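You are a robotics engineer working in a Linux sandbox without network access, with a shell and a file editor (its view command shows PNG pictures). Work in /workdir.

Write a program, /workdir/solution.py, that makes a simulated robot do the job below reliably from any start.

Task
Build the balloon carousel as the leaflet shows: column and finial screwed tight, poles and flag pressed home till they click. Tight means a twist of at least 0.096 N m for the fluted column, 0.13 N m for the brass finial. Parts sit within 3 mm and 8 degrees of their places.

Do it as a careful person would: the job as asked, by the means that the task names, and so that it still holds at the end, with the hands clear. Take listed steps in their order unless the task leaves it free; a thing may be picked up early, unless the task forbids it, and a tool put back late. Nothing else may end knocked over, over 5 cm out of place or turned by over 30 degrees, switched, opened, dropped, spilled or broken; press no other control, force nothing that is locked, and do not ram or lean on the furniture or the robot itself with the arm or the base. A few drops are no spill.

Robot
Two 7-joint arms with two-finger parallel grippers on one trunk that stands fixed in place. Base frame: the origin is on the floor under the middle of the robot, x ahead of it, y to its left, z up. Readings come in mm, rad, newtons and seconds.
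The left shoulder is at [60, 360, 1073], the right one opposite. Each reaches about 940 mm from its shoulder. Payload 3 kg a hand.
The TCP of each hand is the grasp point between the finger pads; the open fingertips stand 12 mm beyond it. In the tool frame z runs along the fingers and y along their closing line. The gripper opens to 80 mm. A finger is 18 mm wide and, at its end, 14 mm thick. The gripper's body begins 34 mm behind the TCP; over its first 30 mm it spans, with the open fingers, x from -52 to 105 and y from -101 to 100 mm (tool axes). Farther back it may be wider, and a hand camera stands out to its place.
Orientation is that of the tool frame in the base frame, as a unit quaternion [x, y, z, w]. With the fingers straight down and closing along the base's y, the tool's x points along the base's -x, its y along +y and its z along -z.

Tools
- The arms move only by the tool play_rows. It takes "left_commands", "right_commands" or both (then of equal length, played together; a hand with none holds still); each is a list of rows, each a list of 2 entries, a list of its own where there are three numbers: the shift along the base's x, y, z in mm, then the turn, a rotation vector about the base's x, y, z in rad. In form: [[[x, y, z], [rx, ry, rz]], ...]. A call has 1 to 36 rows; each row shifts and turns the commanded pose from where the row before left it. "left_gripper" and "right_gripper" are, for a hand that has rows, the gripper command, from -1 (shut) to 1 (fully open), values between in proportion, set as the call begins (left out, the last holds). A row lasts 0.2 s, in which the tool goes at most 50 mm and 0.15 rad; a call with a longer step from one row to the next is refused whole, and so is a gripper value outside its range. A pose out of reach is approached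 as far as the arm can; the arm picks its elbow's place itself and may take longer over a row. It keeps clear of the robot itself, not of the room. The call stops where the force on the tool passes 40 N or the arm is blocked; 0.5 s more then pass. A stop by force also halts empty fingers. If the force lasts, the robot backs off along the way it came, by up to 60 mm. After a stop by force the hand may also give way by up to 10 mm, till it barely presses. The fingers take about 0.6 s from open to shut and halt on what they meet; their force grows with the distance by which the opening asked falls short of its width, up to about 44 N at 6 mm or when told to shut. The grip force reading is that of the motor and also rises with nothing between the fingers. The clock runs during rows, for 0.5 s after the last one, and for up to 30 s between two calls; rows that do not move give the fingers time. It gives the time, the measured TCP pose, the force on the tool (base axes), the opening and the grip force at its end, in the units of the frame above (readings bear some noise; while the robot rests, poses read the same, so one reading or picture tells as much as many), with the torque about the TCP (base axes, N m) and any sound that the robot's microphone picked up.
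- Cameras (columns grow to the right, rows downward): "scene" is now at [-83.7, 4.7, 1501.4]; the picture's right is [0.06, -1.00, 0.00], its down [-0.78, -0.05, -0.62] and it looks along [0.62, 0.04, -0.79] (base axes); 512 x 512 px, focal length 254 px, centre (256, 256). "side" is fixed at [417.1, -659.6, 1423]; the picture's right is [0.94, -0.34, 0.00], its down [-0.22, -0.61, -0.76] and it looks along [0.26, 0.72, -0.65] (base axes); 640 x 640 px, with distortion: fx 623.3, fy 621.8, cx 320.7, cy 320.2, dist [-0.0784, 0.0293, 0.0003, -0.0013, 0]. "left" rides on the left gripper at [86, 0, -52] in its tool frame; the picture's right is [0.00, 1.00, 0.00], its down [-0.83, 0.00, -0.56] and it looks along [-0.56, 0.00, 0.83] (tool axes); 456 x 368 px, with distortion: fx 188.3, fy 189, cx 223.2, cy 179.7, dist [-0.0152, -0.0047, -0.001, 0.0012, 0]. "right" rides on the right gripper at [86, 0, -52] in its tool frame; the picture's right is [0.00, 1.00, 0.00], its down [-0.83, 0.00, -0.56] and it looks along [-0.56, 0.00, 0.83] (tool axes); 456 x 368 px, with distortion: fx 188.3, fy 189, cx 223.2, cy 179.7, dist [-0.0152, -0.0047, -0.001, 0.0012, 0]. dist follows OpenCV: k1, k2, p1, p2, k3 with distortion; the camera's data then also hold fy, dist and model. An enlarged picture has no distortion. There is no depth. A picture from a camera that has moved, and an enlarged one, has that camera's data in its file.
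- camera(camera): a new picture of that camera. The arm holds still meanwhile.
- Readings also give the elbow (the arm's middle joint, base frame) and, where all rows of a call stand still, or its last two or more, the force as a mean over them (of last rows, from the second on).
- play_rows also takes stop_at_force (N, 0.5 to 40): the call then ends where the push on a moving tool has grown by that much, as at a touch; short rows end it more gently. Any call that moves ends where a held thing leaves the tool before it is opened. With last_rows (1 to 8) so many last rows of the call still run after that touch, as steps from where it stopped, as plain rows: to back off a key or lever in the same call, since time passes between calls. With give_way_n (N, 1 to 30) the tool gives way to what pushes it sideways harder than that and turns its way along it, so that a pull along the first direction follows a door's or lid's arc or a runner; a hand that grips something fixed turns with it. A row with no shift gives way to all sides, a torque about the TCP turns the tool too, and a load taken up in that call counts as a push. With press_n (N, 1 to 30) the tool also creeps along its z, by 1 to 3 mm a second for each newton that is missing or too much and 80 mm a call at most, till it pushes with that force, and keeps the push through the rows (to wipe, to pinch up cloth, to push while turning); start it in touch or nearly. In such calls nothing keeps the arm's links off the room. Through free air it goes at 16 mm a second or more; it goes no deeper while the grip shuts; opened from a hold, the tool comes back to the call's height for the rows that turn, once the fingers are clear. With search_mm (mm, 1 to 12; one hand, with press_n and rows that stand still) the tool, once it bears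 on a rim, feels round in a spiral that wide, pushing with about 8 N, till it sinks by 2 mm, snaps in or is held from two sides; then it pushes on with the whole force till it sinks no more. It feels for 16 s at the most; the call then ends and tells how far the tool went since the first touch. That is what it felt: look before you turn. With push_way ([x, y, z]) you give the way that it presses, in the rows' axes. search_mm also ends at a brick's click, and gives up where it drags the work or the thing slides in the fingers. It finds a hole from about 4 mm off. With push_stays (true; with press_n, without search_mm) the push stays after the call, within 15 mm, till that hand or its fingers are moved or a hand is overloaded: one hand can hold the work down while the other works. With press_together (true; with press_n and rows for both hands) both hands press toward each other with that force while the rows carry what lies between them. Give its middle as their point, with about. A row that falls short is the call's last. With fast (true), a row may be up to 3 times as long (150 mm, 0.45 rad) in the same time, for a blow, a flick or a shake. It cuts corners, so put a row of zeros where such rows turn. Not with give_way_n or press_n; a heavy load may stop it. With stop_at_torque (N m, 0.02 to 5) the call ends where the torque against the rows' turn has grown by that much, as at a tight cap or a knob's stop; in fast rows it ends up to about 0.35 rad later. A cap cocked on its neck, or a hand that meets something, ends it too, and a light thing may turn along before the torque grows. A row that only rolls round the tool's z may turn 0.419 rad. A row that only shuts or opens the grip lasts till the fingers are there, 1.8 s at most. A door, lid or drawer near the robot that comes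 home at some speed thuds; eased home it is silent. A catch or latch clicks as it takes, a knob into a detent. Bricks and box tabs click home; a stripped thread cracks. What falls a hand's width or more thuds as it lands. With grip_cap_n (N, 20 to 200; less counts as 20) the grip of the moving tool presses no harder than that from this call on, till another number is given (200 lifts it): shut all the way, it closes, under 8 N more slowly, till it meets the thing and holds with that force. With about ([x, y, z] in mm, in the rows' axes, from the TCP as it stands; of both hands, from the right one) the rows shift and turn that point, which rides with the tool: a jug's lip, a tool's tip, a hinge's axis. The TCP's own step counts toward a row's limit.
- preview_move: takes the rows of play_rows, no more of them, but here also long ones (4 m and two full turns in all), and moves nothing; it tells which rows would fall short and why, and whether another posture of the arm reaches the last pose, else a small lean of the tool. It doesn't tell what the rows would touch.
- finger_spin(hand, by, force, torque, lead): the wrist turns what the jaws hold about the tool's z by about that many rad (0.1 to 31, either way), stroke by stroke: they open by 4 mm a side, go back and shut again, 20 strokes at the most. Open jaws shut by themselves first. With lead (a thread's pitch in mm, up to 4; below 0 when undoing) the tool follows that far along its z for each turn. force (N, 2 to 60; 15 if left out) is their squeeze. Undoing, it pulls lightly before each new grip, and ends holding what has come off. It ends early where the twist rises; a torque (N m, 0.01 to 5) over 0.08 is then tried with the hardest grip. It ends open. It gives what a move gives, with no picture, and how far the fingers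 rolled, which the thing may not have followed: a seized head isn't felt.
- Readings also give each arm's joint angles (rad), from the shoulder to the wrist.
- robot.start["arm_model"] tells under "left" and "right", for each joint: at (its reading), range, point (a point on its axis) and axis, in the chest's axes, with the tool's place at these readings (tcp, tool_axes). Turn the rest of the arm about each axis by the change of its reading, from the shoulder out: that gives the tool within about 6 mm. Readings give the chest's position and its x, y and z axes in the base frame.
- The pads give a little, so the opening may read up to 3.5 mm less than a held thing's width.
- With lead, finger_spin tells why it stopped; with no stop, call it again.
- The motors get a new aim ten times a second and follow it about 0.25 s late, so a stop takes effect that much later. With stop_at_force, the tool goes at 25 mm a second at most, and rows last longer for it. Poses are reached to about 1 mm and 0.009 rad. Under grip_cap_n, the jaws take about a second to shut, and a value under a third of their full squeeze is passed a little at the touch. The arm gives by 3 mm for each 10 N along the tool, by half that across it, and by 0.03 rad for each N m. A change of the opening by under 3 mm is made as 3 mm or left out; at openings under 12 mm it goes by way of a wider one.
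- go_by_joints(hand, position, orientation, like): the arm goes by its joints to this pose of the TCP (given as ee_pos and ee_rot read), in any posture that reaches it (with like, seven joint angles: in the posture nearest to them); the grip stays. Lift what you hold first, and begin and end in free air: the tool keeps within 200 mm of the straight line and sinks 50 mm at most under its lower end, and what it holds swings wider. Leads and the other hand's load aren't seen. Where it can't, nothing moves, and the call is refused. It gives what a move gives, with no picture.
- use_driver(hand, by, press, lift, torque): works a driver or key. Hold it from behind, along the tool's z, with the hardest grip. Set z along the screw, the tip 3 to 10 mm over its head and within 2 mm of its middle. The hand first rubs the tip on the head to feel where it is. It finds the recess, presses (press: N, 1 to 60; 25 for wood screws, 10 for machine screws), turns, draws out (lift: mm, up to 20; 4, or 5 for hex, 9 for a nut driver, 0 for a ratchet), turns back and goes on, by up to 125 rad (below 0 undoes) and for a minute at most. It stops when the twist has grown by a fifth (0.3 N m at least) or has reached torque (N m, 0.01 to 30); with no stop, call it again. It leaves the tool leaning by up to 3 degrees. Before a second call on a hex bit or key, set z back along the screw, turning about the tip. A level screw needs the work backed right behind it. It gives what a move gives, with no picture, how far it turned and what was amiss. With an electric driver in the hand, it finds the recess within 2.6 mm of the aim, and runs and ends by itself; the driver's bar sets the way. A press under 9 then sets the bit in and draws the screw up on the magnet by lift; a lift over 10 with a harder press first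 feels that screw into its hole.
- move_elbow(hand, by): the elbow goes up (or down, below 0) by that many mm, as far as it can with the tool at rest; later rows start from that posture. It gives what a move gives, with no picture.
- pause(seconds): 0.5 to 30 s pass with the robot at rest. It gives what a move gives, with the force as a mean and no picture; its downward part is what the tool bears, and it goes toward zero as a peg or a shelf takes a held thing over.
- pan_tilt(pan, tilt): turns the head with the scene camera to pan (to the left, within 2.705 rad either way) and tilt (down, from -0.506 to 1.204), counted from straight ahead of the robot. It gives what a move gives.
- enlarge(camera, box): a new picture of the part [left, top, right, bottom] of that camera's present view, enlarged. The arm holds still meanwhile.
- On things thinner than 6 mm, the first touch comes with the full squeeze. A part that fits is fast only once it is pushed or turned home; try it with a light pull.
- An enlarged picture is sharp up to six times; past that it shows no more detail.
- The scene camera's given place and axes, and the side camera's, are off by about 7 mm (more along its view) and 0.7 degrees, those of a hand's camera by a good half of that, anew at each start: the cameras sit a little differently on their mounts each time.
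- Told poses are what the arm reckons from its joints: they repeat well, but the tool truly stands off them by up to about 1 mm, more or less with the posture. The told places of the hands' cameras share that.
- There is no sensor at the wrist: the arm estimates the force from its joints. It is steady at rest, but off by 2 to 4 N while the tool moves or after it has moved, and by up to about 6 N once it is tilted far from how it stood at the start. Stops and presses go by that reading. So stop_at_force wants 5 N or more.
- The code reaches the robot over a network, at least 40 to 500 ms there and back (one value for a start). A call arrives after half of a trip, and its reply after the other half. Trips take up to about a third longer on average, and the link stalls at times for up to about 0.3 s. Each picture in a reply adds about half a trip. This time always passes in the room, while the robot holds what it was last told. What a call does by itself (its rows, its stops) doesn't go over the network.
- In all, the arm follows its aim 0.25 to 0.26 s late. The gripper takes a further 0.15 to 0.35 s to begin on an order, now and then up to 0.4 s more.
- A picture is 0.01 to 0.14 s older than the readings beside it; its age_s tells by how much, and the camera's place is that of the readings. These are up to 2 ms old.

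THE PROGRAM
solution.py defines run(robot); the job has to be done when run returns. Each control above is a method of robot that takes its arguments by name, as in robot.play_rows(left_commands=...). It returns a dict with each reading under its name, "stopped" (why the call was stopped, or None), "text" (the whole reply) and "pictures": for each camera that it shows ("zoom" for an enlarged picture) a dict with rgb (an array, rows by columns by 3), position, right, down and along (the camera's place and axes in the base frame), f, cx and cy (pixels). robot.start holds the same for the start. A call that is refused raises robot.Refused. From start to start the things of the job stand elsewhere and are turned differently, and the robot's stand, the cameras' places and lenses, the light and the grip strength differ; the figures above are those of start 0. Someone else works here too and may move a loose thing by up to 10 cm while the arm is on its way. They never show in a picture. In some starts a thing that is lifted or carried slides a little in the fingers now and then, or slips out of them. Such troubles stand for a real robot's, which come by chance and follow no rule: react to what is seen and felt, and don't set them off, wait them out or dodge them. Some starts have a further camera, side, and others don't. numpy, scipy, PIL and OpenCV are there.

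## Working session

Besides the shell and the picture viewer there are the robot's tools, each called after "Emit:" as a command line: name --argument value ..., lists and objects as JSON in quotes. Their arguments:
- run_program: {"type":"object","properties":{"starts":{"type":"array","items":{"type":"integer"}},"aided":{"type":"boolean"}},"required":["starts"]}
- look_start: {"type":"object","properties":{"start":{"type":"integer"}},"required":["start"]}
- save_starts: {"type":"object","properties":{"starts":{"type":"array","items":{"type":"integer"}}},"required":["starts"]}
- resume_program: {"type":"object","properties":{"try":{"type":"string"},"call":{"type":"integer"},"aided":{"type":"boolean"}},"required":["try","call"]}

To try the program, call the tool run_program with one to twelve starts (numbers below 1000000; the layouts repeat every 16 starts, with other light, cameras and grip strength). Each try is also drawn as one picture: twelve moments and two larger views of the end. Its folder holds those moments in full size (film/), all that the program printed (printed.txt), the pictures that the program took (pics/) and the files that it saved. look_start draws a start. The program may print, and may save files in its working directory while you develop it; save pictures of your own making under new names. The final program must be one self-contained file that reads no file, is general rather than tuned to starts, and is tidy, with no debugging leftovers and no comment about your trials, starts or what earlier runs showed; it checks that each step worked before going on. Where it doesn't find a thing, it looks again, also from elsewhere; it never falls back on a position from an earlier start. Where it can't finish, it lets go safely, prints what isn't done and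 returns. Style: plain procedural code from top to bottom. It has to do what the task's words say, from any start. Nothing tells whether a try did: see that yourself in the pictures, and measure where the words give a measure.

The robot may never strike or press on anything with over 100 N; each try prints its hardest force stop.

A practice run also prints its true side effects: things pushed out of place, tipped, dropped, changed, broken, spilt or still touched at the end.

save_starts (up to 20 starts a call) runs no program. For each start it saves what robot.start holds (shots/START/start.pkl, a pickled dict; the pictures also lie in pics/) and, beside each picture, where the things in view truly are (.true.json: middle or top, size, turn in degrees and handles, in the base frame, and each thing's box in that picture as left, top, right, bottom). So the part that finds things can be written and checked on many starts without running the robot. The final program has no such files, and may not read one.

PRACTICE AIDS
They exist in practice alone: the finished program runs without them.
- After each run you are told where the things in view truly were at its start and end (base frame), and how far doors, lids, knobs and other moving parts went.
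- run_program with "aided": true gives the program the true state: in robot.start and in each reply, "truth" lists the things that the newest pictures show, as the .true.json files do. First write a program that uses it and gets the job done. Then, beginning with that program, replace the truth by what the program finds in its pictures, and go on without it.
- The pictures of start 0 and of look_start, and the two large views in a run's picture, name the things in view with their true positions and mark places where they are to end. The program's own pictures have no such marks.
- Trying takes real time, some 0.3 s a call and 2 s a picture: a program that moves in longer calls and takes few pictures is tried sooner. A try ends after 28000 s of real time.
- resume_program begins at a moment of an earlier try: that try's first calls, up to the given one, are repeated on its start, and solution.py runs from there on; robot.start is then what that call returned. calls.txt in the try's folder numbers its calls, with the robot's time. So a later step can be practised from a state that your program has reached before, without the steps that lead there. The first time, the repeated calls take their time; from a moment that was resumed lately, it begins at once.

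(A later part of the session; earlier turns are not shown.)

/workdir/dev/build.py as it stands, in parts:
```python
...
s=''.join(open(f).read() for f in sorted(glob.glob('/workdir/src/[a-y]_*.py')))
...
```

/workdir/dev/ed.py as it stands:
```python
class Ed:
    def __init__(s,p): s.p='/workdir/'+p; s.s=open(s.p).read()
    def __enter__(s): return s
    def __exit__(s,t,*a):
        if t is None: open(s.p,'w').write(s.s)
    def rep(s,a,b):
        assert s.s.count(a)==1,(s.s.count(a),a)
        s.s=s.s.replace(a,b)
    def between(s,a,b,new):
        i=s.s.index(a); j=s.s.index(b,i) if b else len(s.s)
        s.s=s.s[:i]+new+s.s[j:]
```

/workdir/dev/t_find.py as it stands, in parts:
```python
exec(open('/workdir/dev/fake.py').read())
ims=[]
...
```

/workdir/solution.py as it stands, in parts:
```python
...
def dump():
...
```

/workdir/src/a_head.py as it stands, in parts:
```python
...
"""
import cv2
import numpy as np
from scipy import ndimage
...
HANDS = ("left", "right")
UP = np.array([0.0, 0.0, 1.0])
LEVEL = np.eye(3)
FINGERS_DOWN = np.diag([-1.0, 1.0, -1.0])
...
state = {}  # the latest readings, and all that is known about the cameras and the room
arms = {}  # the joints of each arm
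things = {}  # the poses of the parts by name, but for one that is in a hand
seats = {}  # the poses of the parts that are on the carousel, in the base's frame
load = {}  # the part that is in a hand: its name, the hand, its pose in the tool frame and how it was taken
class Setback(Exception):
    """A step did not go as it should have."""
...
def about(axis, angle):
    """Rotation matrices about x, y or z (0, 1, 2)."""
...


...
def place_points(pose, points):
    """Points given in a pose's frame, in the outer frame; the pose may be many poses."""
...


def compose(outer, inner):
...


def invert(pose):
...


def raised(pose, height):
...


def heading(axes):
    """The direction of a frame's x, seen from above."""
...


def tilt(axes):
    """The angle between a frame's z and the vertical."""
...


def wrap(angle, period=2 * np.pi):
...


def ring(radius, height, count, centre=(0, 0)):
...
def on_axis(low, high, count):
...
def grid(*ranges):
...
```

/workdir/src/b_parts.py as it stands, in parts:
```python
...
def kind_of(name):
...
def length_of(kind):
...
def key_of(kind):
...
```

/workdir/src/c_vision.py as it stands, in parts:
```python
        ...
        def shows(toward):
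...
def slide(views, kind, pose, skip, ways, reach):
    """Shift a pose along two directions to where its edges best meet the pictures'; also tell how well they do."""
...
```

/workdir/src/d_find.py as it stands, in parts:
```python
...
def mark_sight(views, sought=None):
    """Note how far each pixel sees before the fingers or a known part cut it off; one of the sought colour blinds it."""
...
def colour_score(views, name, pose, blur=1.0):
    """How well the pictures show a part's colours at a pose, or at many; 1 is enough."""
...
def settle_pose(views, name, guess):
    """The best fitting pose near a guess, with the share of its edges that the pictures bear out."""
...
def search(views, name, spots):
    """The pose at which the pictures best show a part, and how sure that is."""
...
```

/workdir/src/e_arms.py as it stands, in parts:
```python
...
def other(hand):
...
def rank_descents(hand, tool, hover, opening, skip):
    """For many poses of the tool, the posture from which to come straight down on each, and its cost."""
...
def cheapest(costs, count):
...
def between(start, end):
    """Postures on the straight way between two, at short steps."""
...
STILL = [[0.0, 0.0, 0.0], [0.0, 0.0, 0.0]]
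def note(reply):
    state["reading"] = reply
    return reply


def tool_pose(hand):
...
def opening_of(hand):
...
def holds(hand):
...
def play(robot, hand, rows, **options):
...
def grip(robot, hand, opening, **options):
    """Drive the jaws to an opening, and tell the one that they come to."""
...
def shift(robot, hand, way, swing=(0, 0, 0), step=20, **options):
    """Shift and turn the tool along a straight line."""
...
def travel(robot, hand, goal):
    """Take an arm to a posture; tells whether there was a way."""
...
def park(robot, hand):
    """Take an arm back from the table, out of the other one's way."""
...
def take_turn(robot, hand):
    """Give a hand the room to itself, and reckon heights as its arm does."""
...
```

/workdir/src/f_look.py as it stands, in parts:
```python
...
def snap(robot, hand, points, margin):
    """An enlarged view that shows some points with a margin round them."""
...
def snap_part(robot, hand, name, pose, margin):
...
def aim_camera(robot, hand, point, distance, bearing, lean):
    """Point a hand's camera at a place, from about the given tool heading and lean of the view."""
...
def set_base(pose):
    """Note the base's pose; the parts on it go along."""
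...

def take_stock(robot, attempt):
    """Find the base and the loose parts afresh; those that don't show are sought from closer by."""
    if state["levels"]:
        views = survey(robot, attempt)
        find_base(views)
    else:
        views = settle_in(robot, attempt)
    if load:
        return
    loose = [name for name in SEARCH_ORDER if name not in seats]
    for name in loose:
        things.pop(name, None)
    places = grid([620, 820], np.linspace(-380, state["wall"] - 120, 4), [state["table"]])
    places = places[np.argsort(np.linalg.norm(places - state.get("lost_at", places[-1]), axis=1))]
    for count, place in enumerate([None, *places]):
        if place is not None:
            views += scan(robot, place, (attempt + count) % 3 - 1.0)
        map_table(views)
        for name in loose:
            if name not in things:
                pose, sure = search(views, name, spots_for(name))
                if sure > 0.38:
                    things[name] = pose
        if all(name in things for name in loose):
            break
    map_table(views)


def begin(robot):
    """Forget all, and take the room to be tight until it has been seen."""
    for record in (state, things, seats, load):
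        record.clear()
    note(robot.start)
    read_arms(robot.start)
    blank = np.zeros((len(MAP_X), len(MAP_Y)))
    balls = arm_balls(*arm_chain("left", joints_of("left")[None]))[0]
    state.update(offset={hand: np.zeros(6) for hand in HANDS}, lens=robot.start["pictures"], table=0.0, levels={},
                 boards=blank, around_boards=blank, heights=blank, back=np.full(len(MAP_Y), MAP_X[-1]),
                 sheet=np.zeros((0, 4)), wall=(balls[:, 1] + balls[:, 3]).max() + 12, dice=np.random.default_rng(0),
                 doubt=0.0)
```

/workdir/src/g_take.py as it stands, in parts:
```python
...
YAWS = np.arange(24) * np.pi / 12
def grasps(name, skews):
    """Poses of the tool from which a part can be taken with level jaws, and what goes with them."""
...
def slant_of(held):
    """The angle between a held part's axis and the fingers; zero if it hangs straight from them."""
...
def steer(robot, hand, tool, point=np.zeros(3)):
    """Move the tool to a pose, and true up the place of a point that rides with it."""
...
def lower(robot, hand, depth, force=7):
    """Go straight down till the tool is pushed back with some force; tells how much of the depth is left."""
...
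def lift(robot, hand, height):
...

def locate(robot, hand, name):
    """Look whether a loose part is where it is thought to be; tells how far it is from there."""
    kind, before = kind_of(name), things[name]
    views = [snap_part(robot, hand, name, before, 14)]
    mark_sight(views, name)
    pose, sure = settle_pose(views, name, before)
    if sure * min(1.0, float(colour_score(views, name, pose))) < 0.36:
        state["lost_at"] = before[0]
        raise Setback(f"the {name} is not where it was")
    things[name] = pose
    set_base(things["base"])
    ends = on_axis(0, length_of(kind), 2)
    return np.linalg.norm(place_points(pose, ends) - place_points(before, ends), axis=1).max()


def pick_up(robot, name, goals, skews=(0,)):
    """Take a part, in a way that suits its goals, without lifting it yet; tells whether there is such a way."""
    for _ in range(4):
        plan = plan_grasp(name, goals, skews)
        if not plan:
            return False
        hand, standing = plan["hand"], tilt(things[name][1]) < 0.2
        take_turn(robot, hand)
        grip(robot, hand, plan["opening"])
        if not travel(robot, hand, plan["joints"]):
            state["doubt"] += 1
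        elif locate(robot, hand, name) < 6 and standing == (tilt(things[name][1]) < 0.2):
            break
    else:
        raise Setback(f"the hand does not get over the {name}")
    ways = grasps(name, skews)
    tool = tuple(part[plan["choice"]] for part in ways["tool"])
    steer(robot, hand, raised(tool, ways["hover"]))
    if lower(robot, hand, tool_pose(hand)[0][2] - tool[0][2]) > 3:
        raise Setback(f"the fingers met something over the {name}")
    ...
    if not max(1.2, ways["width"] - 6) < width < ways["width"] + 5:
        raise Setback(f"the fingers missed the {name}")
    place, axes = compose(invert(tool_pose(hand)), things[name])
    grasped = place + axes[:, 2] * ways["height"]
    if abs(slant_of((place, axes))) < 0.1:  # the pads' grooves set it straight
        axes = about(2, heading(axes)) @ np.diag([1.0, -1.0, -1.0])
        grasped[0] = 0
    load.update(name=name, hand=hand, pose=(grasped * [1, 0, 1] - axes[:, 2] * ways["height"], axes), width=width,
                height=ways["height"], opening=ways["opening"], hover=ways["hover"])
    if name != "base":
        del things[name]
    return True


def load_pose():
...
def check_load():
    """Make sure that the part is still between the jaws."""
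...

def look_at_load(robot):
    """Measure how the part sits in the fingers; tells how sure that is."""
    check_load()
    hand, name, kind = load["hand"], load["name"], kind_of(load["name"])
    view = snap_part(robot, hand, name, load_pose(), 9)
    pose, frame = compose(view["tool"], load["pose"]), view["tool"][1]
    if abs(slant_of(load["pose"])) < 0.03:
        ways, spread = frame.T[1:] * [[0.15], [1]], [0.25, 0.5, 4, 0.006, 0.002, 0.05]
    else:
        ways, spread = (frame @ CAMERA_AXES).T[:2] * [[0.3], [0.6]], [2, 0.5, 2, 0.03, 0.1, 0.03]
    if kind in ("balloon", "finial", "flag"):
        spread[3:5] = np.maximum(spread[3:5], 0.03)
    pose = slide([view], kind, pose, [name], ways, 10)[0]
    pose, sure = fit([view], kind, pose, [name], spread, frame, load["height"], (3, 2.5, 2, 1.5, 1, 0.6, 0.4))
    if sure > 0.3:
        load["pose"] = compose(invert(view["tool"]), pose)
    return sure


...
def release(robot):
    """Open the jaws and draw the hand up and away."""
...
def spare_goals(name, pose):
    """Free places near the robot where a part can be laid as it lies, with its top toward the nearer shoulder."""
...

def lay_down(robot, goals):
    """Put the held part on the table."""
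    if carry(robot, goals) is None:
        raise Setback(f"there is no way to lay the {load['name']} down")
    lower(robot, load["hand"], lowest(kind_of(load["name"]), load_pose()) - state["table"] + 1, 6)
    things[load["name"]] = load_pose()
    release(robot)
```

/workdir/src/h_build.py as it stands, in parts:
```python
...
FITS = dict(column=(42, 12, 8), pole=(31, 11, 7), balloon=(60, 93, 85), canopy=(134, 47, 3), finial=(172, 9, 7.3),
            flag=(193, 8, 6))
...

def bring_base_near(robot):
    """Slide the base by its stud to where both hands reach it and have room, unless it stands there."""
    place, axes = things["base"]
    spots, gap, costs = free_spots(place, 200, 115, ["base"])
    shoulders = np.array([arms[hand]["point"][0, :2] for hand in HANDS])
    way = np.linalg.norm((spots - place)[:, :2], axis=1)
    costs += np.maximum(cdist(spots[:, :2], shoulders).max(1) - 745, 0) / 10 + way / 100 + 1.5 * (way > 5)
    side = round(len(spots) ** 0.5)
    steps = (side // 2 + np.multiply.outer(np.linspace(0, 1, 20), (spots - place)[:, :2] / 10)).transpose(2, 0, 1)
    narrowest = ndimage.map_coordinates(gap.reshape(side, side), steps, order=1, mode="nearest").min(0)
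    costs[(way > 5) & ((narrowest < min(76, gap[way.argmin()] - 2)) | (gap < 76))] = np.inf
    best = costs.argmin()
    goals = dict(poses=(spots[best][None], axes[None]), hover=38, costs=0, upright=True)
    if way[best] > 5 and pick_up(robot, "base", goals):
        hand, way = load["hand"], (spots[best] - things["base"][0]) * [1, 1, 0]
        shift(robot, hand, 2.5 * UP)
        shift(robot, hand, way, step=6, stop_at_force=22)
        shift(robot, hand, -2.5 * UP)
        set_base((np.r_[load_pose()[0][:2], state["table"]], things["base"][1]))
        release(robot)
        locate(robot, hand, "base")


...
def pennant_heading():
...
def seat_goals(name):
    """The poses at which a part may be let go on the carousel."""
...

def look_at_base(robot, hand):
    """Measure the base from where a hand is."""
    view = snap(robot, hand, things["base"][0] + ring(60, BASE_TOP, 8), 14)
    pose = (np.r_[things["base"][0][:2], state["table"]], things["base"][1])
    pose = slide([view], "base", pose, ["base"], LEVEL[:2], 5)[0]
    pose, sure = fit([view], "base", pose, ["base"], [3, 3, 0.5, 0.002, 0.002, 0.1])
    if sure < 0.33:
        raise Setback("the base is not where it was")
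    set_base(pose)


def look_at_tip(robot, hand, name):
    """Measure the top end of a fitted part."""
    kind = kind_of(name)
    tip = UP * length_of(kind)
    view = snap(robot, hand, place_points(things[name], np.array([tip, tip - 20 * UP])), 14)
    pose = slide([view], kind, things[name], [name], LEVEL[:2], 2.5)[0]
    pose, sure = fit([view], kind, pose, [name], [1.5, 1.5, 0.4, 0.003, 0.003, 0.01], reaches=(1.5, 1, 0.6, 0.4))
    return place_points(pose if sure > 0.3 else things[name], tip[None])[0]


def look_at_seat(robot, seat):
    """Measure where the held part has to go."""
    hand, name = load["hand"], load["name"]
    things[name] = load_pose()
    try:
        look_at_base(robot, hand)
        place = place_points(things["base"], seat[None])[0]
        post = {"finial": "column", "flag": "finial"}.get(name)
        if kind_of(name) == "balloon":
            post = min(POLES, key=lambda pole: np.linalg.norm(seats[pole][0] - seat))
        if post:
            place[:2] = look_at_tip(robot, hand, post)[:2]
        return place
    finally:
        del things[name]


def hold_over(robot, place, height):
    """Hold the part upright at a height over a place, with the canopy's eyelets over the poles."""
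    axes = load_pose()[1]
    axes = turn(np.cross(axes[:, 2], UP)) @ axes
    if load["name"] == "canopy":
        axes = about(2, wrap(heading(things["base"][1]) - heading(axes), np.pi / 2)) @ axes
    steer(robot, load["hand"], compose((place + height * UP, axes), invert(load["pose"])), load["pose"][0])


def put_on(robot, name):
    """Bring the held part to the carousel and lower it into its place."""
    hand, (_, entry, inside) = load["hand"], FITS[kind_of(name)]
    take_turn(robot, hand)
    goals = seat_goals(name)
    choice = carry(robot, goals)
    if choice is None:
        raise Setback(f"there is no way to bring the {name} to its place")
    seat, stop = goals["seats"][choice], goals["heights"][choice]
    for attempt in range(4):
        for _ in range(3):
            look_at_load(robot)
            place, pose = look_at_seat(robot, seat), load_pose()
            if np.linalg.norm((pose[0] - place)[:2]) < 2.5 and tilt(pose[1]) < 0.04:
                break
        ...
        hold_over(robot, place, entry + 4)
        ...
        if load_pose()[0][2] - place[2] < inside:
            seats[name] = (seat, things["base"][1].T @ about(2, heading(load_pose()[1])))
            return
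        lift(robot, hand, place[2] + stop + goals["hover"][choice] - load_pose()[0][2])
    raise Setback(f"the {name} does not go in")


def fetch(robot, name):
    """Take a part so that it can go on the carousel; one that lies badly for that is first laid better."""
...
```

```bash
cd /workdir && cat > src/i_finish.py <<'EOF'


# ---------------------------------------------------------------- making the parts fast

# a thread's pitch, the turn that runs it down, the twist that proves it tight, and the push that keeps the base still
THREADS = dict(column=(1.25, 18.5, 0.11, 16), finial=(1.0, 36.0, 0.14, 9))
UPRIGHT_GRIPS = dict(column=(107, 24.6), pole=(105, 5.8), finial=(14.5, 24.8), flag=(14.5, 13.9))


def come_down_on(robot, name, yaws=YAWS, swing=0.0):
    """Bring open jaws straight down round a fitted part, ready to turn by some angle; tells which hand it is."""
    height, width = UPRIGHT_GRIPS[kind_of(name)]
    hover, ways = length_of(kind_of(name)) - height + 26, []
    places, axes = np.tile(things[name][0] + height * UP, (len(yaws), 1)), about(2, yaws) @ FINGERS_DOWN
    for hand in HANDS:
        joints, costs = rank_descents(hand, (places, axes), hover, width + 13, [name, other(hand)])
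        costs += (np.abs(joints[:, 6] - swing / 2 - arms[hand]["range"][6].mean()) / 2) ** 4
        costs += np.linalg.norm(tool_pose(hand)[0] - places[0]) / 200 + state["doubt"] * state["dice"].random(len(costs))
        ways += [(costs[choice], hand, choice, joints[choice]) for choice in cheapest(costs, 3)]
    for _, hand, choice, joints in sorted(ways, key=lambda way: way[0]):
        take_turn(robot, hand)
        grip(robot, hand, width + 13)
        if travel(robot, hand, joints):
            inspect(robot, hand, name, FITS[kind_of(name)][2])
            tool = (np.r_[look_at_tip(robot, hand, name)[:2], things[name][0][2] + height], axes[choice])
            steer(robot, hand, raised(tool, hover))
            if lower(robot, hand, hover) > 3:
                raise Setback(f"the fingers met something over the {name}")
            steer(robot, hand, tool)
            return hand
    raise Setback(f"the hand does not get over the {name}")


def come_away(robot, hand, name):
    height, width = UPRIGHT_GRIPS[kind_of(name)]
    grip(robot, hand, width + 13)
    lift(robot, hand, length_of(kind_of(name)) - height + 26)


def sink_to(name, height):
    """Note how far over its seat a fitted part is."""
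    seats[name][0][2] = FITS[kind_of(name)][0] + height
    set_base(things["base"])


def spin(robot, hand, **options):
    """Screw down what is between the jaws; tells how far they rolled and whether the twist was reached."""
    text = note(robot.finger_spin(hand=hand, **options))["text"]
    rolled = re.search(r"fingers rolled: *([-\d.]+)", text)
    return float(rolled[1]) if rolled else 0.0, "rose to the torque" in text


def screw_tight(robot, name):
    """Run a part down its thread, pull it up while pressing the base to the table, and try the twist."""
    lead, turns, twist, push = THREADS[name]
    hand = come_down_on(robot, name)
    (place, _), start, total = tool_pose(hand), seats[name][0][2] - FITS[name][0], 0.0
    for _ in range(12):
        rolled, seated = spin(robot, hand, by=10, force=20, torque=0.06, lead=lead)
        total += rolled
        sunk = min(total * lead / (2 * np.pi), start)
        steer(robot, hand, (place - sunk * UP, about(2, heading(tool_pose(hand)[1]) + np.pi) @ FINGERS_DOWN))
        if seated or total > turns + 15:
            break
    come_away(robot, hand, name)
    inspect(robot, hand, name, 2.2, 1.0)
    sink_to(name, 0)
    for _ in range(4):
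        hand = come_down_on(robot, name, swing=-0.6)
        grip(robot, hand, 0, grip_cap_n=200)
        play(robot, hand, [STILL] * 5 + [[[0, 0, 0], [0, 0, -0.03]]] * 20, press_n=push)
        grip(robot, hand, UPRIGHT_GRIPS[name][1] + 8)
        tight = spin(robot, hand, by=0.3, force=40, torque=twist)[1]
        come_away(robot, hand, name)
        inspect(robot, hand, name, 2.2, 1.0)
        sink_to(name, 0)
        if tight:
            return
    raise Setback(f"the {name} does not get tight")


def press_home(robot, name):
    """Press a pole or the flag down till it clicks; the flag's pennant is first turned the way the leaflet shows."""
    forces = [20, 25, 30]
    for _ in range(8):
        if state["clicks"] or not forces:
            break
        if name == "flag":
            swing = wrap(pennant_heading() - heading(things[name][1]))
            hand = come_down_on(robot, name, heading(things[name][1]) + np.array([0, np.pi]), np.clip(swing, -1.6, 1.6))
            swing = wrap(pennant_heading() - heading(things[name][1]))
        else:
            hand, swing = come_down_on(robot, name), 0.0
        grip(robot, hand, 0, grip_cap_n=200)
        before = heading(tool_pose(hand)[1])
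        shift(robot, hand, np.zeros(3), np.clip(swing, -1.6, 1.6) * UP)
        seats[name] = (seats[name][0], about(2, heading(tool_pose(hand)[1]) - before) @ seats[name][1])
        if abs(swing) < 0.3:
            press(robot, hand, forces.pop(0))
        set_base(things["base"])
        come_away(robot, hand, name)
        inspect(robot, hand, name, FITS[kind_of(name)][2])
    if not state["clicks"]:
        raise Setback(f"the {name} does not click")
    sink_to(name, 0)


# ---------------------------------------------------------------- the job

STEPS = ("column", *POLES, *BALLOONS, "canopy", "finial", "flag")
SETBACKS = 14


def fit_part(robot, name):
    """Do one step of the leaflet, from wherever it was left."""
    kind = kind_of(name)
    if name not in seats:
        if not load:
            fetch(robot, name)
        hand = load["hand"]
        put_on(robot, name)
        inspect(robot, hand, name, 3 if kind in ("balloon", "canopy") else FITS[kind][2])
    if kind in THREADS:
        screw_tight(robot, name)
    elif kind in ("pole", "flag"):
        press_home(robot, name)
    sink_to(name, 0)


def back_off(robot):
    """Get the hands up from the work; one that holds nothing is opened first."""
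    note(robot.pause(seconds=1))
    for hand in HANDS:
        height = tool_pose(hand)[0][2] - state["table"]
        if height < 260:
            if not holds(hand):
                grip(robot, hand, min(80, opening_of(hand) + 13))
            shift(robot, hand, 45 * UP, step=10)
    check_load()


def finish(robot):
    """Lay down what is still held and draw both arms back."""
    if load:
        lay_down(robot, spare_goals(load["name"], load["origin"]))
    for hand in HANDS:
        park(robot, hand)


def run(robot):
    begin(robot)
    todo = list(STEPS)
    for attempt in range(SETBACKS):
        try:
            if attempt:
                back_off(robot)
            take_stock(robot, attempt)
            if not seats and not load:
                bring_base_near(robot)
                clear_the_way(robot)
            while todo:
                fit_part(robot, todo[0])
                todo.pop(0)
                state["doubt"] = 0.0
            break
        except (Setback, robot.Refused) as trouble:
            print(f"Looking again, as {trouble}.")
            state["doubt"] += 0.7
    for step in (back_off, finish)[not todo:]:
        try:
            step(robot)
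        except (Setback, robot.Refused) as trouble:
            print(f"While drawing back: {trouble}.")
    print("Not done: " + ", ".join(todo) if todo else "The carousel is built.")
EOF
python3 - <<'EOF'
import sys; sys.path.insert(0,'/workdir/dev')
from ed import Ed
with Ed('src/a_head.py') as e:
    e.rep('"""\nimport cv2','"""\nimport re\n\nimport cv2')
with Ed('src/e_arms.py') as e:
    e.rep('''    state["reading"] = reply
''','''    state["reading"] = reply
    state["clicks"] += bool(re.search(r"heard:.*(snap|click)", reply.get("text", "")))
''')
with Ed('src/f_look.py') as e:
    e.rep('''        record.clear()
''','''        record.clear()
    state["clicks"] = 0
''')
with Ed('src/g_take.py') as e:
    e.rep('''height=ways["height"], opening=ways["opening"], hover=ways["hover"])''','''height=ways["height"], opening=ways["opening"], hover=ways["hover"], origin=things[name])''')
with Ed('src/h_build.py') as e:
    e.between('def look_at_base','def look_at_tip','''def look_at_base(robot, hand, swing=0.0):
    """Measure the base, or the canopy on it, from where a hand is; it may have been turned clockwise by some angle."""
    name = "canopy" if "canopy" in seats else "base"
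    seat = seats.get(name, (np.zeros(3), LEVEL))
    place, axes = compose((np.r_[things["base"][0][:2], state["table"]], things["base"][1]), seat)
    view = snap(robot, hand, place + key_of(name) + ring(60, 0, 8), 14)
    tries = [slide([view], name, (place, about(2, -angle) @ axes), [name], LEVEL[:2], 5)
             for angle in np.arange(0, swing + 0.01, 0.04)]
    pose = max(tries, key=lambda option: option[1])[0]
    pose, sure = fit([view], name, pose, [name], [3, 3, 0.5, 0.002, 0.002, 0.1])
    if sure < 0.33:
        raise Setback("the base is not where it was")
    place, axes = compose(pose, invert(seat))
    set_base((place, about(2, heading(axes))))


''')
    e.rep('''def hold_over(''','''def inspect(robot, hand, name, allowed, swing=0.0):
    """See that a part is on the carousel, at most so far over its seat."""
    kind = kind_of(name)
    look_at_base(robot, hand, swing)
    view = snap_part(robot, hand, name, things[name], 12)
    pose = slide([view], kind, things[name], [name], np.array([UP, 0.2 * view["tool"][1][:, 1]]), 7)[0]
    pose, sure = fit([view], kind, pose, [name], [0.4, 0.4, 4, 0.02, 0.02, 0.3 if kind == "flag" else 0.01], pivot=0)
    height = pose[0][2] - things["base"][0][2] - FITS[kind][0]
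    if sure < 0.3 or height > allowed:
        state["lost_at"] = things.pop(name)[0]
        del seats[name]
        raise Setback(f"the {name} is not in its place")
    seats[name] = (np.r_[seats[name][0][:2], FITS[kind][0] + max(height, 0)],
                   things["base"][1].T @ about(2, heading(pose[1])))
    set_base(things["base"])


def press(robot, hand, force):
    play(robot, hand, [STILL] * 12, press_n=force, push_way=[0, 0, -1])


def hold_over(''')
    e.rep('''    seat, stop = goals["seats"][choice], goals["heights"][choice]
''','''    seat, stop, state["clicks"] = goals["seats"][choice], goals["heights"][choice], 0
''')
    e.rep('''            seats[name] = (seat, things["base"][1].T @ about(2, heading(load_pose()[1])))
            return
''','''            if kind_of(name) == "pole":
                press(robot, hand, 20)
            height = 0 if kind_of(name) == "balloon" else np.clip(load_pose()[0][2] - place[2], 0, inside)
            seats[name] = (seat + height * UP, things["base"][1].T @ about(2, heading(load_pose()[1])))
            set_base(things["base"])
            load["hover"] = max(25, length_of(kind_of(name)) - load["height"] + 26, entry - stop + 5)
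            return release(robot)
''')
    e.between('def fetch',None,'''def shift_aside(robot, name):
    """Lay a loose part where it is handier; tells whether there is a way to."""
    goals = spare_goals(name, things[name])
    if not pick_up(robot, name, goals, (0, -0.4, 0.4, -0.8, 0.8)):
        return False
    lift(robot, load["hand"], load["hover"])
    lay_down(robot, goals)
    return True


def clear_the_way(robot):
    """Bring out the parts that the hands would not get at behind the finished carousel."""
    place, axes = things["base"]
    coming = {f"{kind} to come {number}": (place + axes @ socket + FITS[kind][0] * UP, axes)
              for number, socket in enumerate(SOCKETS) for kind in ("pole", "balloon")}
    coming.update({f"{kind} to come": (place + FITS[kind][0] * UP, axes) for kind in ("column", "canopy")})
    for name in (*BALLOONS, "finial", "flag"):
        if name in things and np.linalg.norm(things[name][0] - place) < 260:
            things.update(coming)
            ways = grasps(name, (0,))
            costs = [rank_descents(hand, ways["tool"], ways["hover"], ways["opening"], [other(hand)])[1] for hand in HANDS]
            for stand_in in coming:
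                del things[stand_in]
            if np.isfinite(costs).sum() < 2:
                shift_aside(robot, name)


def fetch(robot, name):
    """Take a part so that it can go on the carousel; one that lies badly for that is first laid better."""
    if name not in things:
        raise Setback(f"the {name} is not to be seen")
    for attempt in range(4):
        if attempt or tilt(things[name][1]) > 0.2:
            look_closely(robot, name)
        if pick_up(robot, name, seat_goals(name)):
            return lift(robot, load["hand"], load["hover"])
        shift_aside(robot, name)
    raise Setback(f"there is no way to take the {name}")
''')
with Ed('src/g_take.py') as e:
    e.between('def locate','def pick_up','''def locate(views, name):
    """See whether a loose part is where it is thought to be; tells how far it is from there."""
    kind, before = kind_of(name), things[name]
    mark_sight(views, name)
    pose, sure = settle_pose(views, name, before)
    if sure * min(1.0, float(colour_score(views, name, pose))) < 0.36:
        pose, sure = search(views, name, before[0] + before[1] @ key_of(kind) + grid(*[np.arange(-30, 31, 3)] * 3))
    if sure < 0.36:
        state["lost_at"] = before[0]
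        raise Setback(f"the {name} is not where it was")
    things[name] = pose
    set_base(things["base"])
    ends = on_axis(0, length_of(kind), 2)
    return np.linalg.norm(place_points(pose, ends) - place_points(before, ends), axis=1).max()


def look_closely(robot, name):
    """Measure a loose part from two sides."""
    middle = things[name][0] + things[name][1][:, 2] * length_of(kind_of(name)) / 2
    hand, views = "left" if middle[1] > 0 else "right", []
    take_turn(robot, hand)
    for bearing, lean in ((-0.8, 0.55), (0.6, 0.35)):
        if aim_camera(robot, hand, middle, 200, bearing * np.sign(middle[1]), lean):
            views.append(snap_part(robot, hand, name, things[name], 25))
    if views:
        locate(views, name)


''')
    e.rep('locate(robot, hand, name) < 6 and standing == (tilt(things[name][1]) < 0.2):','''(locate([snap_part(robot, hand, name, things[name], 14)], name) < 6
              and standing == (tilt(things[name][1]) < 0.2)):''')
with Ed('src/h_build.py') as e:
    e.rep('locate(robot, hand, "base")','look_at_base(robot, hand)')
EOF
cat > dev/x_trace.py <<'EOF'
import time as _t, pickle as _p, functools as _f
np.set_printoptions(suppress=True,linewidth=200,precision=2)
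_T0=_t.time(); _R={}
def _short(x):
    if isinstance(x,dict): return '{..}'
    if isinstance(x,tuple) and len(x)==2 and isinstance(x[1],np.ndarray) and x[1].shape==(3,3):
        return f"<{x[0].round(1)} h{np.degrees(heading(x[1])):.0f} t{np.degrees(tilt(x[1])):.1f}>"
    if isinstance(x,(tuple,)): return '('+','.join(_short(y) for y in x)+')'
    if isinstance(x,list): return f'[{len(x)}]'
    if isinstance(x,np.ndarray): return str(x.round(2)) if x.size<8 else f'arr{x.shape}'
    if isinstance(x,(float,np.floating)): return f'{x:.2f}'
    if isinstance(x,(str,int,bool,np.integer,np.bool_)) or x is None: return str(x)
    return ''
_D=[0]
def _wrap(name,after=None,only=None):
    f=globals()[name]
    def g(*a,**k):
        if only and _R.get('stack',[''])[-1] not in only: return f(*a,**k)
        _R.setdefault('stack',['']).append(name); _D[0]+=1; out='!'
        try:
            r=f(*a,**k); out=_short(r); return r
        finally:
            _D[0]-=1; _R['stack'].pop()
            try: extra=after(*a) if after else ''
            except Exception as ex: extra='?'+repr(ex)
            print(f"{state['reading']['time']:6.0f} {_R.get('n',0):4d} "+' '*_D[0]+name,' '.join(s for s in map(_short,a) if s),' '.join(f'{x}={_short(y)}' for x,y in k.items()),'->',out,extra)
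    globals()[name]=g
def _force(r,h,*a): return f"z {tool_pose(h)[0].round(1)} F {state['reading'][h+'_force']} op {opening_of(h)} clicks {state['clicks']}"
_wrap('take_stock',lambda *a:'\n'+'\n'.join(f'      {n} {_short(p)}' for n,p in things.items())+f"\n      levels {state['levels']} offs {[o.round(3) for o in state['offset'].values()]}")
for n in ('fit_part','bring_base_near','clear_the_way','shift_aside','look_closely','come_down_on','spin','look_at_seat','look_at_tip','carry','lay_down'): _wrap(n)
_wrap('locate',lambda v,n:_short(things[n]))
_wrap('pick_up',lambda *a:load and f"{load['hand']} w {load['width']} slant {np.degrees(slant_of(load['pose'])):.0f} {_short(load['pose'])}")
_wrap('look_at_load',lambda *a:_short(load['pose'])+_short(load_pose()))
_wrap('look_at_base',lambda *a:_short(things['base']))
_wrap('inspect',lambda r,h,n,*a:_short(seats.get(n))+f" over {seats[n][0][2]-FITS[kind_of(n)][0]:.1f}")
_wrap('fit',only=('inspect','look_at_base','look_at_tip'))
_wrap('search',only=('locate',))
_wrap('lower',_force); _wrap('press',_force)
class _Robot:
    def __init__(s,r): s.r=r; s.start=r.start; s.Refused=r.Refused
    def __getattr__(s,n):
        def call(**k):
            _R['n']=_R.get('n',0)+1
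            out=getattr(s.r,n)(**k)
            lines=[l for l in out['text'].split('\n') if l.startswith(('heard','stopped')) and 'changed by as much as was asked' not in l and 'rose to the torque' not in l]
            if lines: print('            ***',n,lines)
            return out
        return call
_fit_part=fit_part
def fit_part(robot,name):
    _p.dump((_R.get('n',0),name,{k:v for k,v in state.items()},dict(arms),dict(things),dict(seats),dict(load)),open(f"ck_{_R.get('n',0):04d}_{name.replace(' ','')}.pkl",'wb'))
    return _fit_part(robot,name)
_run=run
def run(robot):
    _run(_Robot(robot))
    print('real',round(_t.time()-_T0),'cpu',round(_t.process_time()))
EOF
python3 dev/build.py dev/x_trace.py && python3 -m pyflakes solution.py | head
```

```text
1925 lines
python3.13: No module named pyflakes
```

Emit:
run_program --starts '[42]'

```text
start 42: the program ran to its end; ended at 1444 s after 738 calls; force stops 0; side effects: none; picture: runs/021_start42/film.png
truly, at the start (base frame, mm): carousel base middle [697.0, -72.0, 747.0], turned 73.0 degrees; little balloon middle [553.0, -365.0, 745.0], turned -106.0 degrees; little balloon middle [658.0, 49.0, 745.0], turned 71.0 degrees; little balloon middle [760.0, -343.0, 745.0], turned 105.0 degrees; little balloon middle [677.0, -354.0, 745.0], turned -113.0 degrees; striped canopy middle [576.0, 174.0, 739.0], turned -42.0 degrees; fluted column middle [771.0, 199.0, 803.0], turned -66.0 degrees; brass pole middle [594.0, -214.0, 788.0], turned -87.0 degrees; brass pole middle [654.0, -211.0, 788.0], turned -87.0 degrees; brass pole middle [714.0, -208.0, 788.0], turned -87.0 degrees; brass pole middle [774.0, -204.0, 788.0], turned -87.0 degrees; brass finial middle [716.0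, 205.0, 734.0], turned -23.0 degrees; little flag middle [696.0, 122.0, 725.0], turned 155.0 degrees; peg board middle [748.0, 249.0, 732.0], turned -66.0 degrees; carousel parts board middle [685.0, -241.0, 738.0], turned -87.0 degrees; carousel leaflet middle [963.0, 67.0, 853.0], turned -86.0 degrees
truly, at the end (base frame, mm): carousel base middle [657.0, -85.0, 747.0], turned 71.0 degrees; little balloon middle [699.0, -64.0, 805.0], turned -52.0 degrees; little balloon middle [677.0, -126.0, 805.0], turned -42.0 degrees; little balloon middle [636.0, -44.0, 805.0], turned -69.0 degrees; little balloon middle [616.0, -105.0, 805.0], turned -4.0 degrees; striped canopy middle [658.0, -85.0, 873.0], turned -108.0 degrees; fluted column middle [657.0, -85.0, 832.0], turned -83.0 degrees; brass pole middle [678.0, -126.0, 812.0], turned -83.0 degrees; brass pole middle [616.0, -105.0, 812.0], turned 27.0 degrees; brass pole middle [698.0, -64.0, 812.0], turned -76.0 degrees; brass pole middle [637.0, -43.0, 812.0], turned 9.0 degrees; brass finial middle [657.0, -85.0, 906.0], turned -32.0 degrees; little flag middle [651.0, -82.0, 931.0], turned 161.0 degrees
.2
  1398  697     fit [1] canopy <[658.  -83.8 853.8] h27 t0.0> [1] [6]  -> (<[657.8 -84.  853.6] h27 t0.0>,0.73) 
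  1398  697    look_at_base left 0.00  -> None <[657.8 -84.  719.6] h27 t0.0>
  1398  698    fit [1] flag <[657.5 -83.5 915.3] h-151 t0.0> [1] [6] pivot=0 -> (<[657.3 -83.4 914.8] h-151 t0.7>,0.70) 
  1398  698   inspect left flag 6  -> None <[  0.    0.  195.2] h-178 t0.0> over 2.2
  1398  699    fit [1] flag <[657.2 -83.4 914.8] h-151 t0.0> [1] [6] reaches=(1.50,1,0.60,0.40) -> (<[657.3 -83.3 914.7] h-151 t0.0>,0.71) 
  1398  699   look_at_tip left flag  -> [657.3  -83.35 950.66] 
  1405  704   lower left 47.50  -> 0.20 z [657.8 -83.8 929.4] F [1.8, 0.8, 0.3] op 26.7 clicks 0
  1408  708  come_down_on flag [-2.64  0.51] -0.82  -> left 
  1414  713    fit [1] canopy <[657.8 -84.  853.8] h27 t0.0> [1] [6]  -> (<[657.9 -84.1 853.7] h27 t0.0>,0.73) 
  1414  713   look_at_base left 0.00  -> None <[657.8 -84.1 719.7] h27 t0.0>
  1414  714   fit [1] flag <[657.8 -84.2 914.9] h162 t0.0> [1] [6] pivot=0 -> (<[657.8 -84.1 914.7] h158 t0.5>,0.73) 
  1414  714  inspect left flag 6  -> None <[  0.   0. 195.] h131 t0.0> over 2.0
  1421  718     fit [1] canopy <[658.2 -84.1 853.8] h27 t0.0> [1] [6]  -> (<[658.1 -84.2 853.8] h27 t0.0>,0.76) 
  1421  718    look_at_base left 0.00  -> None <[658.2 -84.2 719.8] h27 t0.0>
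  1421  719    fit [1] flag <[658.  -84.7 912.8] h158 t0.0> [1] [6] pivot=0 -> (<[658.1 -84.5 912.7] h158 t0.5>,0.81) 
  1421  719   inspect left flag 6  -> None <[  0.   0. 193.] h131 t0.0> over 0.0
  1421  720    fit [1] flag <[657.8 -84.5 912.8] h158 t0.0> [1] [6] reaches=(1.50,1,0.60,0.40) -> (<[657.9 -84.5 912.8] h158 t0.1>,0.77) 
  1421  720   look_at_tip left flag  -> [657.86 -84.5  948.82] 
  1428  725   lower left 47.50  -> -0.10 z [658.1 -85.1 927. ] F [0.4, -1.0, 1.6] op 26.4 clicks 0
  1431  729  come_down_on flag [2.76 5.9 ] 0.07  -> left 
            *** play_rows ['heard: snap']
  1436  732  press left 20  -> None z [658.3 -85.2 926. ] F [-4.3, 3.8, 20.3] op 12.6 clicks 1
  1439  735    fit [1] canopy <[657.8 -84.5 853.8] h27 t0.0> [1] [6]  -> (<[657.8 -84.4 853.5] h27 t0.0>,0.75) 
  1439  735   look_at_base left 0.00  -> None <[657.8 -84.4 719.5] h27 t0.0>
  1439  736   fit [1] flag <[657.7 -84.7 911. ] h162 t0.0> [1] [6] pivot=0 -> (<[657.8 -84.4 911.1] h163 t0.3>,0.73) 
  1439  736  inspect left flag 6  -> None <[  0.   0. 193.] h137 t0.0> over 0.0
  1439  736 fit_part flag  -> None 
The carousel is built.
real 2025 cpu 120
```

View /workdir/runs/021_start42/film.png

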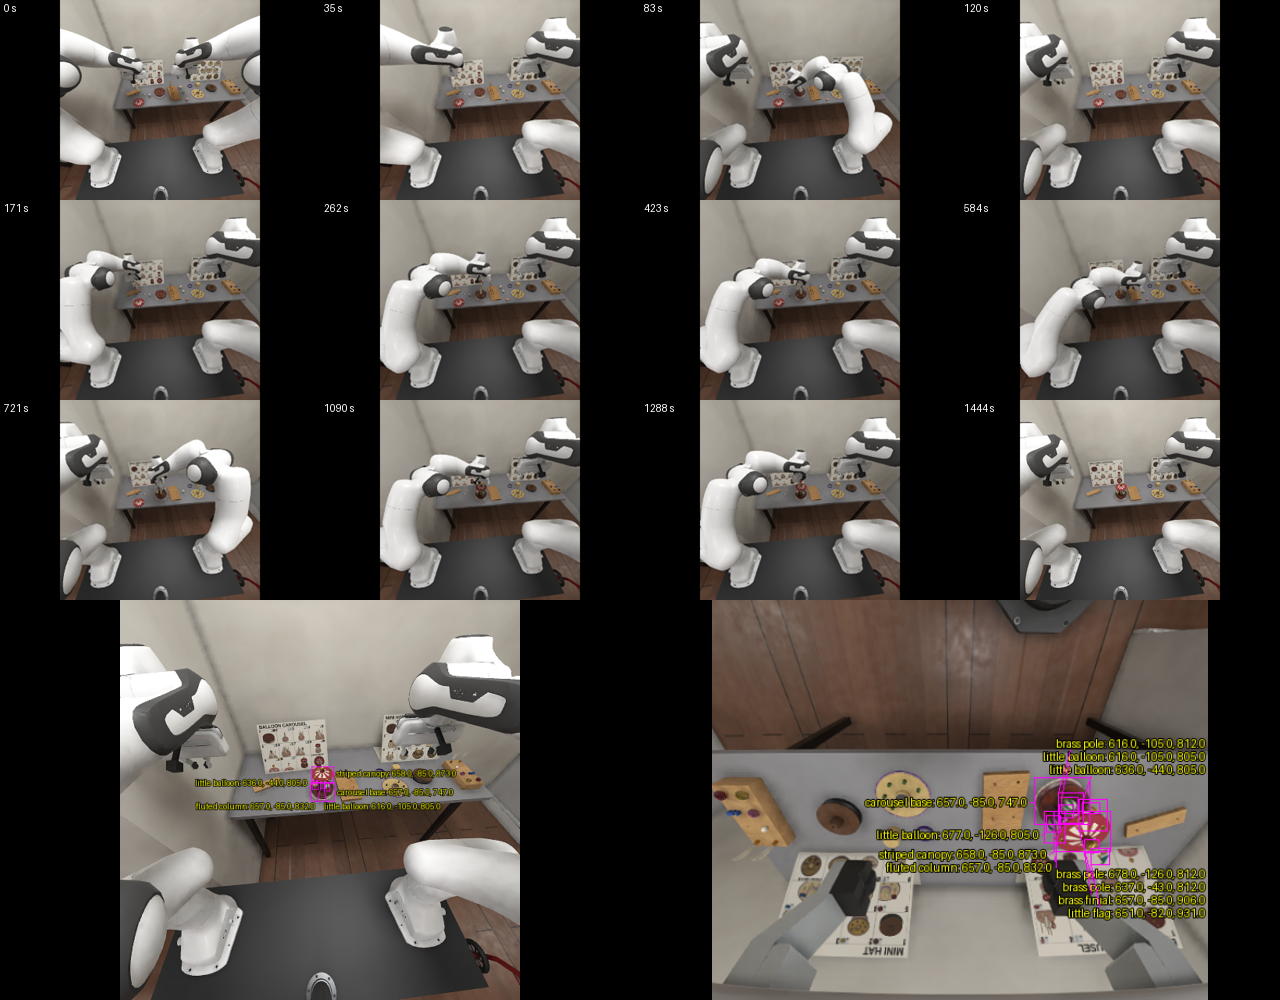

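```bash
cd /workdir && cut -c1-190 runs/021_start42/printed.txt | grep -v " fit \[" | head -100
```

```text
    51   51 take_stock 0  -> None 
      base <[697.8 -71.9 720. ] h28 t0.0>
      canopy <[575.5 175.1 718.9] h-87 t0.0>
      balloon red <[ 554.  -364.6  719.3] h-159 t0.1>
      balloon blue <[659.1  50.1 719. ] h-148 t0.0>
      balloon yellow <[ 760.2 -343.1  720.6] h-118 t0.0>
      balloon green <[ 678.  -354.   719.4] h92 t0.0>
      column <[770.4 199.9 734. ] h74 t0.0>
      pole 1 <[ 715.3 -207.6  726.7] h-150 t0.1>
      pole 2 <[ 655.5 -210.8  726.9] h20 t0.1>
      pole 3 <[ 774.9 -204.7  726.8] h-69 t0.0>
      pole 4 <[ 595.3 -213.9  727. ] h-31 t0.1>
      finial <[716.4 207.4 719.3] h30 t0.0>
      flag <[696.2 104.9 723.5] h156 t92.2>
      levels {'left': np.float64(719.7851008567585), 'right': np.float64(720.1885820105346)} offs [array([ 0.69,  1.32,  2.71,  0.  ,  0.01, -0.01]), array([-2.13,  2.04,  7.07,  0.  , -0.  
    80   54   locate [1] base  -> 0.70 <[698.2 -72.2 719.5] h27 t0.0>
    86   59   lower right 37.95  -> -0.55 z [697.8 -71.1 777. ] F [-1.1, -0.7, 1.6] op 20.7 clicks 0
    87   60  pick_up base {..}  -> True right w 7.2 slant 23 <[-21.4  -0.   53.5] h-101 t156.9>
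    94   66  look_at_base right  -> None <[659.  -83.2 719.5] h27 t0.0>
    94   66 bring_base_near   -> None 
    94   66   pick_up flag {..} (0,-0.40,0.40,-0.80,0.80)  -> False {}
    94   66  shift_aside flag  -> False 
    94   66 clear_the_way   -> None 
            *** go_by_joints ['stopped (left hand): the arm was blocked; the commanded pose is now the measured one']
   105   72  pick_up column {..}  -> ! {}
   105   72 fit_part column  -> ! 
Looking again, as stopped (left hand): the arm was blocked; the commanded pose is now the measured one.
   130   96 take_stock 1  -> None 
      base <[659.  -82.8 719.3] h27 t0.1>
      canopy <[575.2 173.8 719.9] h93 t0.0>
      balloon red <[ 554.  -365.2  719.9] h15 t0.0>
      balloon blue <[658.9  48.6 719.7] h95 t0.0>
      balloon yellow <[ 761.1 -343.2  719.8] h138 t0.0>
      balloon green <[ 678.2 -354.   719.8] h33 t0.0>
      column <[777.9 207.8 719.8] h-75 t0.0>
      pole 1 <[ 715.7 -207.8  726.7] h-154 t0.0>
      pole 2 <[ 776.  -204.6  725.8] h61 t0.0>
      pole 3 <[ 655.6 -211.   726.9] h-82 t0.1>
      pole 4 <[ 595.5 -214.2  727. ] h-83 t0.1>
      finial <[716.  205.8 719.7] h147 t0.0>
      flag <[692.2 101.1 732.5] h155 t90.1>
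      levels {'left': np.float64(719.7851008567585), 'right': np.float64(720.1885820105346)} offs [array([ 0.69,  1.32,  2.71,  0.  ,  0.01, -0.01]), array([-2.13,  2.04,  7.07,  0.  , -0.  
   130   96 bring_base_near   -> None 
   130   96 clear_the_way   -> None 
   155  100   locate [1] column  -> 11.80 <[769.6 199.5 719.8] h-75 t0.0>
   159  103   locate [1] column  -> 1.08 <[769.6 198.4 719.8] h-75 t0.0>
   167  109   lower left 56.48  -> 10.38 z [769.8 198.8 846.2] F [-0.8, 2.1, 0.3] op 18.9 clicks 0
   167  109  pick_up column {..}  -> ! {}
   167  109 fit_part column  -> ! 
Looking again, as the fingers met something over the column.
   229  148 take_stock 2  -> None 
      base <[658.4 -82.3 720.2] h27 t0.0>
      balloon blue <[659.8  48.4 720.1] h-25 t0.0>
      balloon yellow <[ 760.6 -343.1  720. ] h-145 t0.0>
      balloon green <[ 678.  -353.6  720. ] h-67 t0.0>
      column <[768.8 198.5 733.7] h-28 t0.1>
      pole 1 <[ 715.2 -207.9  726.7] h104 t0.0>
      pole 2 <[ 775.  -204.7  726.6] h-176 t0.0>
      pole 3 <[ 655.1 -211.   726.8] h-162 t0.0>
      pole 4 <[ 595.1 -214.3  726.4] h38 t0.0>
      finial <[715.7 205.9 719.7] h-103 t0.0>
      flag <[696.4 103.3 723.5] h154 t91.0>
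      canopy <[576.1 175.2 719.7] h94 t0.0>
      balloon red <[ 554.1 -364.6  720.1] h123 t0.0>
      levels {'left': np.float64(719.7851008567585), 'right': np.float64(720.1885820105346)} offs [array([ 0.69,  1.32,  2.71,  0.  ,  0.01, -0.01]), array([-2.13,  2.04,  7.07,  0.  , -0.  
   229  148 bring_base_near   -> None 
   229  148   pick_up flag {..} (0,-0.40,0.40,-0.80,0.80)  -> False {}
   229  148  shift_aside flag  -> False 
   229  148 clear_the_way   -> None 
   239  153   locate [1] column  -> 1.32 <[769.6 199.3 733.8] h-28 t0.1>
   246  158   lower left 55.55  -> -0.45 z [769.7 199.  849.4] F [-0.4, 1.1, 1.2] op 18.6 clicks 0
   247  159  pick_up column {..}  -> True left w 4.8 slant 0 <[  0.    0.  115.7] h-167 t180.0>
   252  162  carry {..}  -> 19 
   252  163  look_at_load   -> 0.67 <[  0.   -0.1 116.2] h-167 t179.4><[658.7 -83.1 790.3] h-48 t0.7>
   252  164   look_at_base left  -> None <[657.5 -82.2 719.7] h27 t0.0>
   252  164  look_at_seat [ 0.  0. 42.]  -> [657.47 -82.25 761.75] 
   256  167  lower left 17.21 6  -> 4.71 z [657.4 -82.3 881.2] F [-3.5, 2.5, 1.6] op 4.8 clicks 0
   259  170   look_at_base left 0.00  -> None <[657.8 -82.3 719.9] h27 t0.0>
   259  171  inspect left column 8  -> None <[ 0.   0.  46.6] h-75 t0.0> over 4.6
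   262  174    look_at_base left 0.00  -> None <[657.7 -82.7 719.6] h27 t0.0>
   262  175   inspect left column 8  -> None <[ 0.   0.  46.9] h-75 t0.0> over 4.9
   262  176   look_at_tip left column  -> [655.96 -81.63 905.65] 
   269  181   lower left 58  -> 0.30 z [655.6 -81.6 873.8] F [0.1, 0.5, 1.7] op 37.8 clicks 0
   272  185  come_down_on column  -> left 
   314  186  spin left by=10 force=20 torque=0.06 lead=1.25 -> (10.00,False) 
   381  190  spin left by=10 force=20 torque=0.06 lead=1.25 -> (6.28,False) 
   400  195  spin left by=10 force=20 torque=0.06 lead=1.25 -> (1.96,True) 
   406  202   look_at_base left 1.00  -> None <[656.9 -83.2 720. ] h27 t0.0>
   406  203  inspect left column 2.20 1.00  -> None <[ 0.  0. 42.] h-75 t0.0> over 0.0
   411  207    look_at_base left 0.00  -> None <[656.9 -83.1 719.7] h27 t0.0>
   411  208   inspect left column 8  -> None <[ 0.   0.  42.4] h-75 t0.0> over 0.4
   411  209   look_at_tip left column  -> [657.33 -81.92 901.14] 
   418  214   lower left 58  -> 0.00 z [658.  -82.3 869.3] F [-0.2, -0.2, 0.7] op 38.4 clicks 0
   421  218  come_down_on column swing=-0.60 -> left 
   441  222  spin left by=0.30 force=40 torque=0.11 -> (0.02,True) 
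   444  225   look_at_base left 1.00  -> None <[656.9 -82.9 719.8] h27 t0.0>
   444  226  inspect left column 2.20 1.00  -> None <[ 0.  0. 42.] h-75 t0.0> over 0.0
   444  226 fit_part column  -> None 
   459  234   locate [1] pole 1  -> 0.63 <[ 715.5 -207.9  727.2] h104 t0.1>
   463  236   lower right 44.46  -> -0.24 z [ 715.7 -207.8  837. ] F [-2.0, -0.6, -0.1] op 18.9 clicks 0
```

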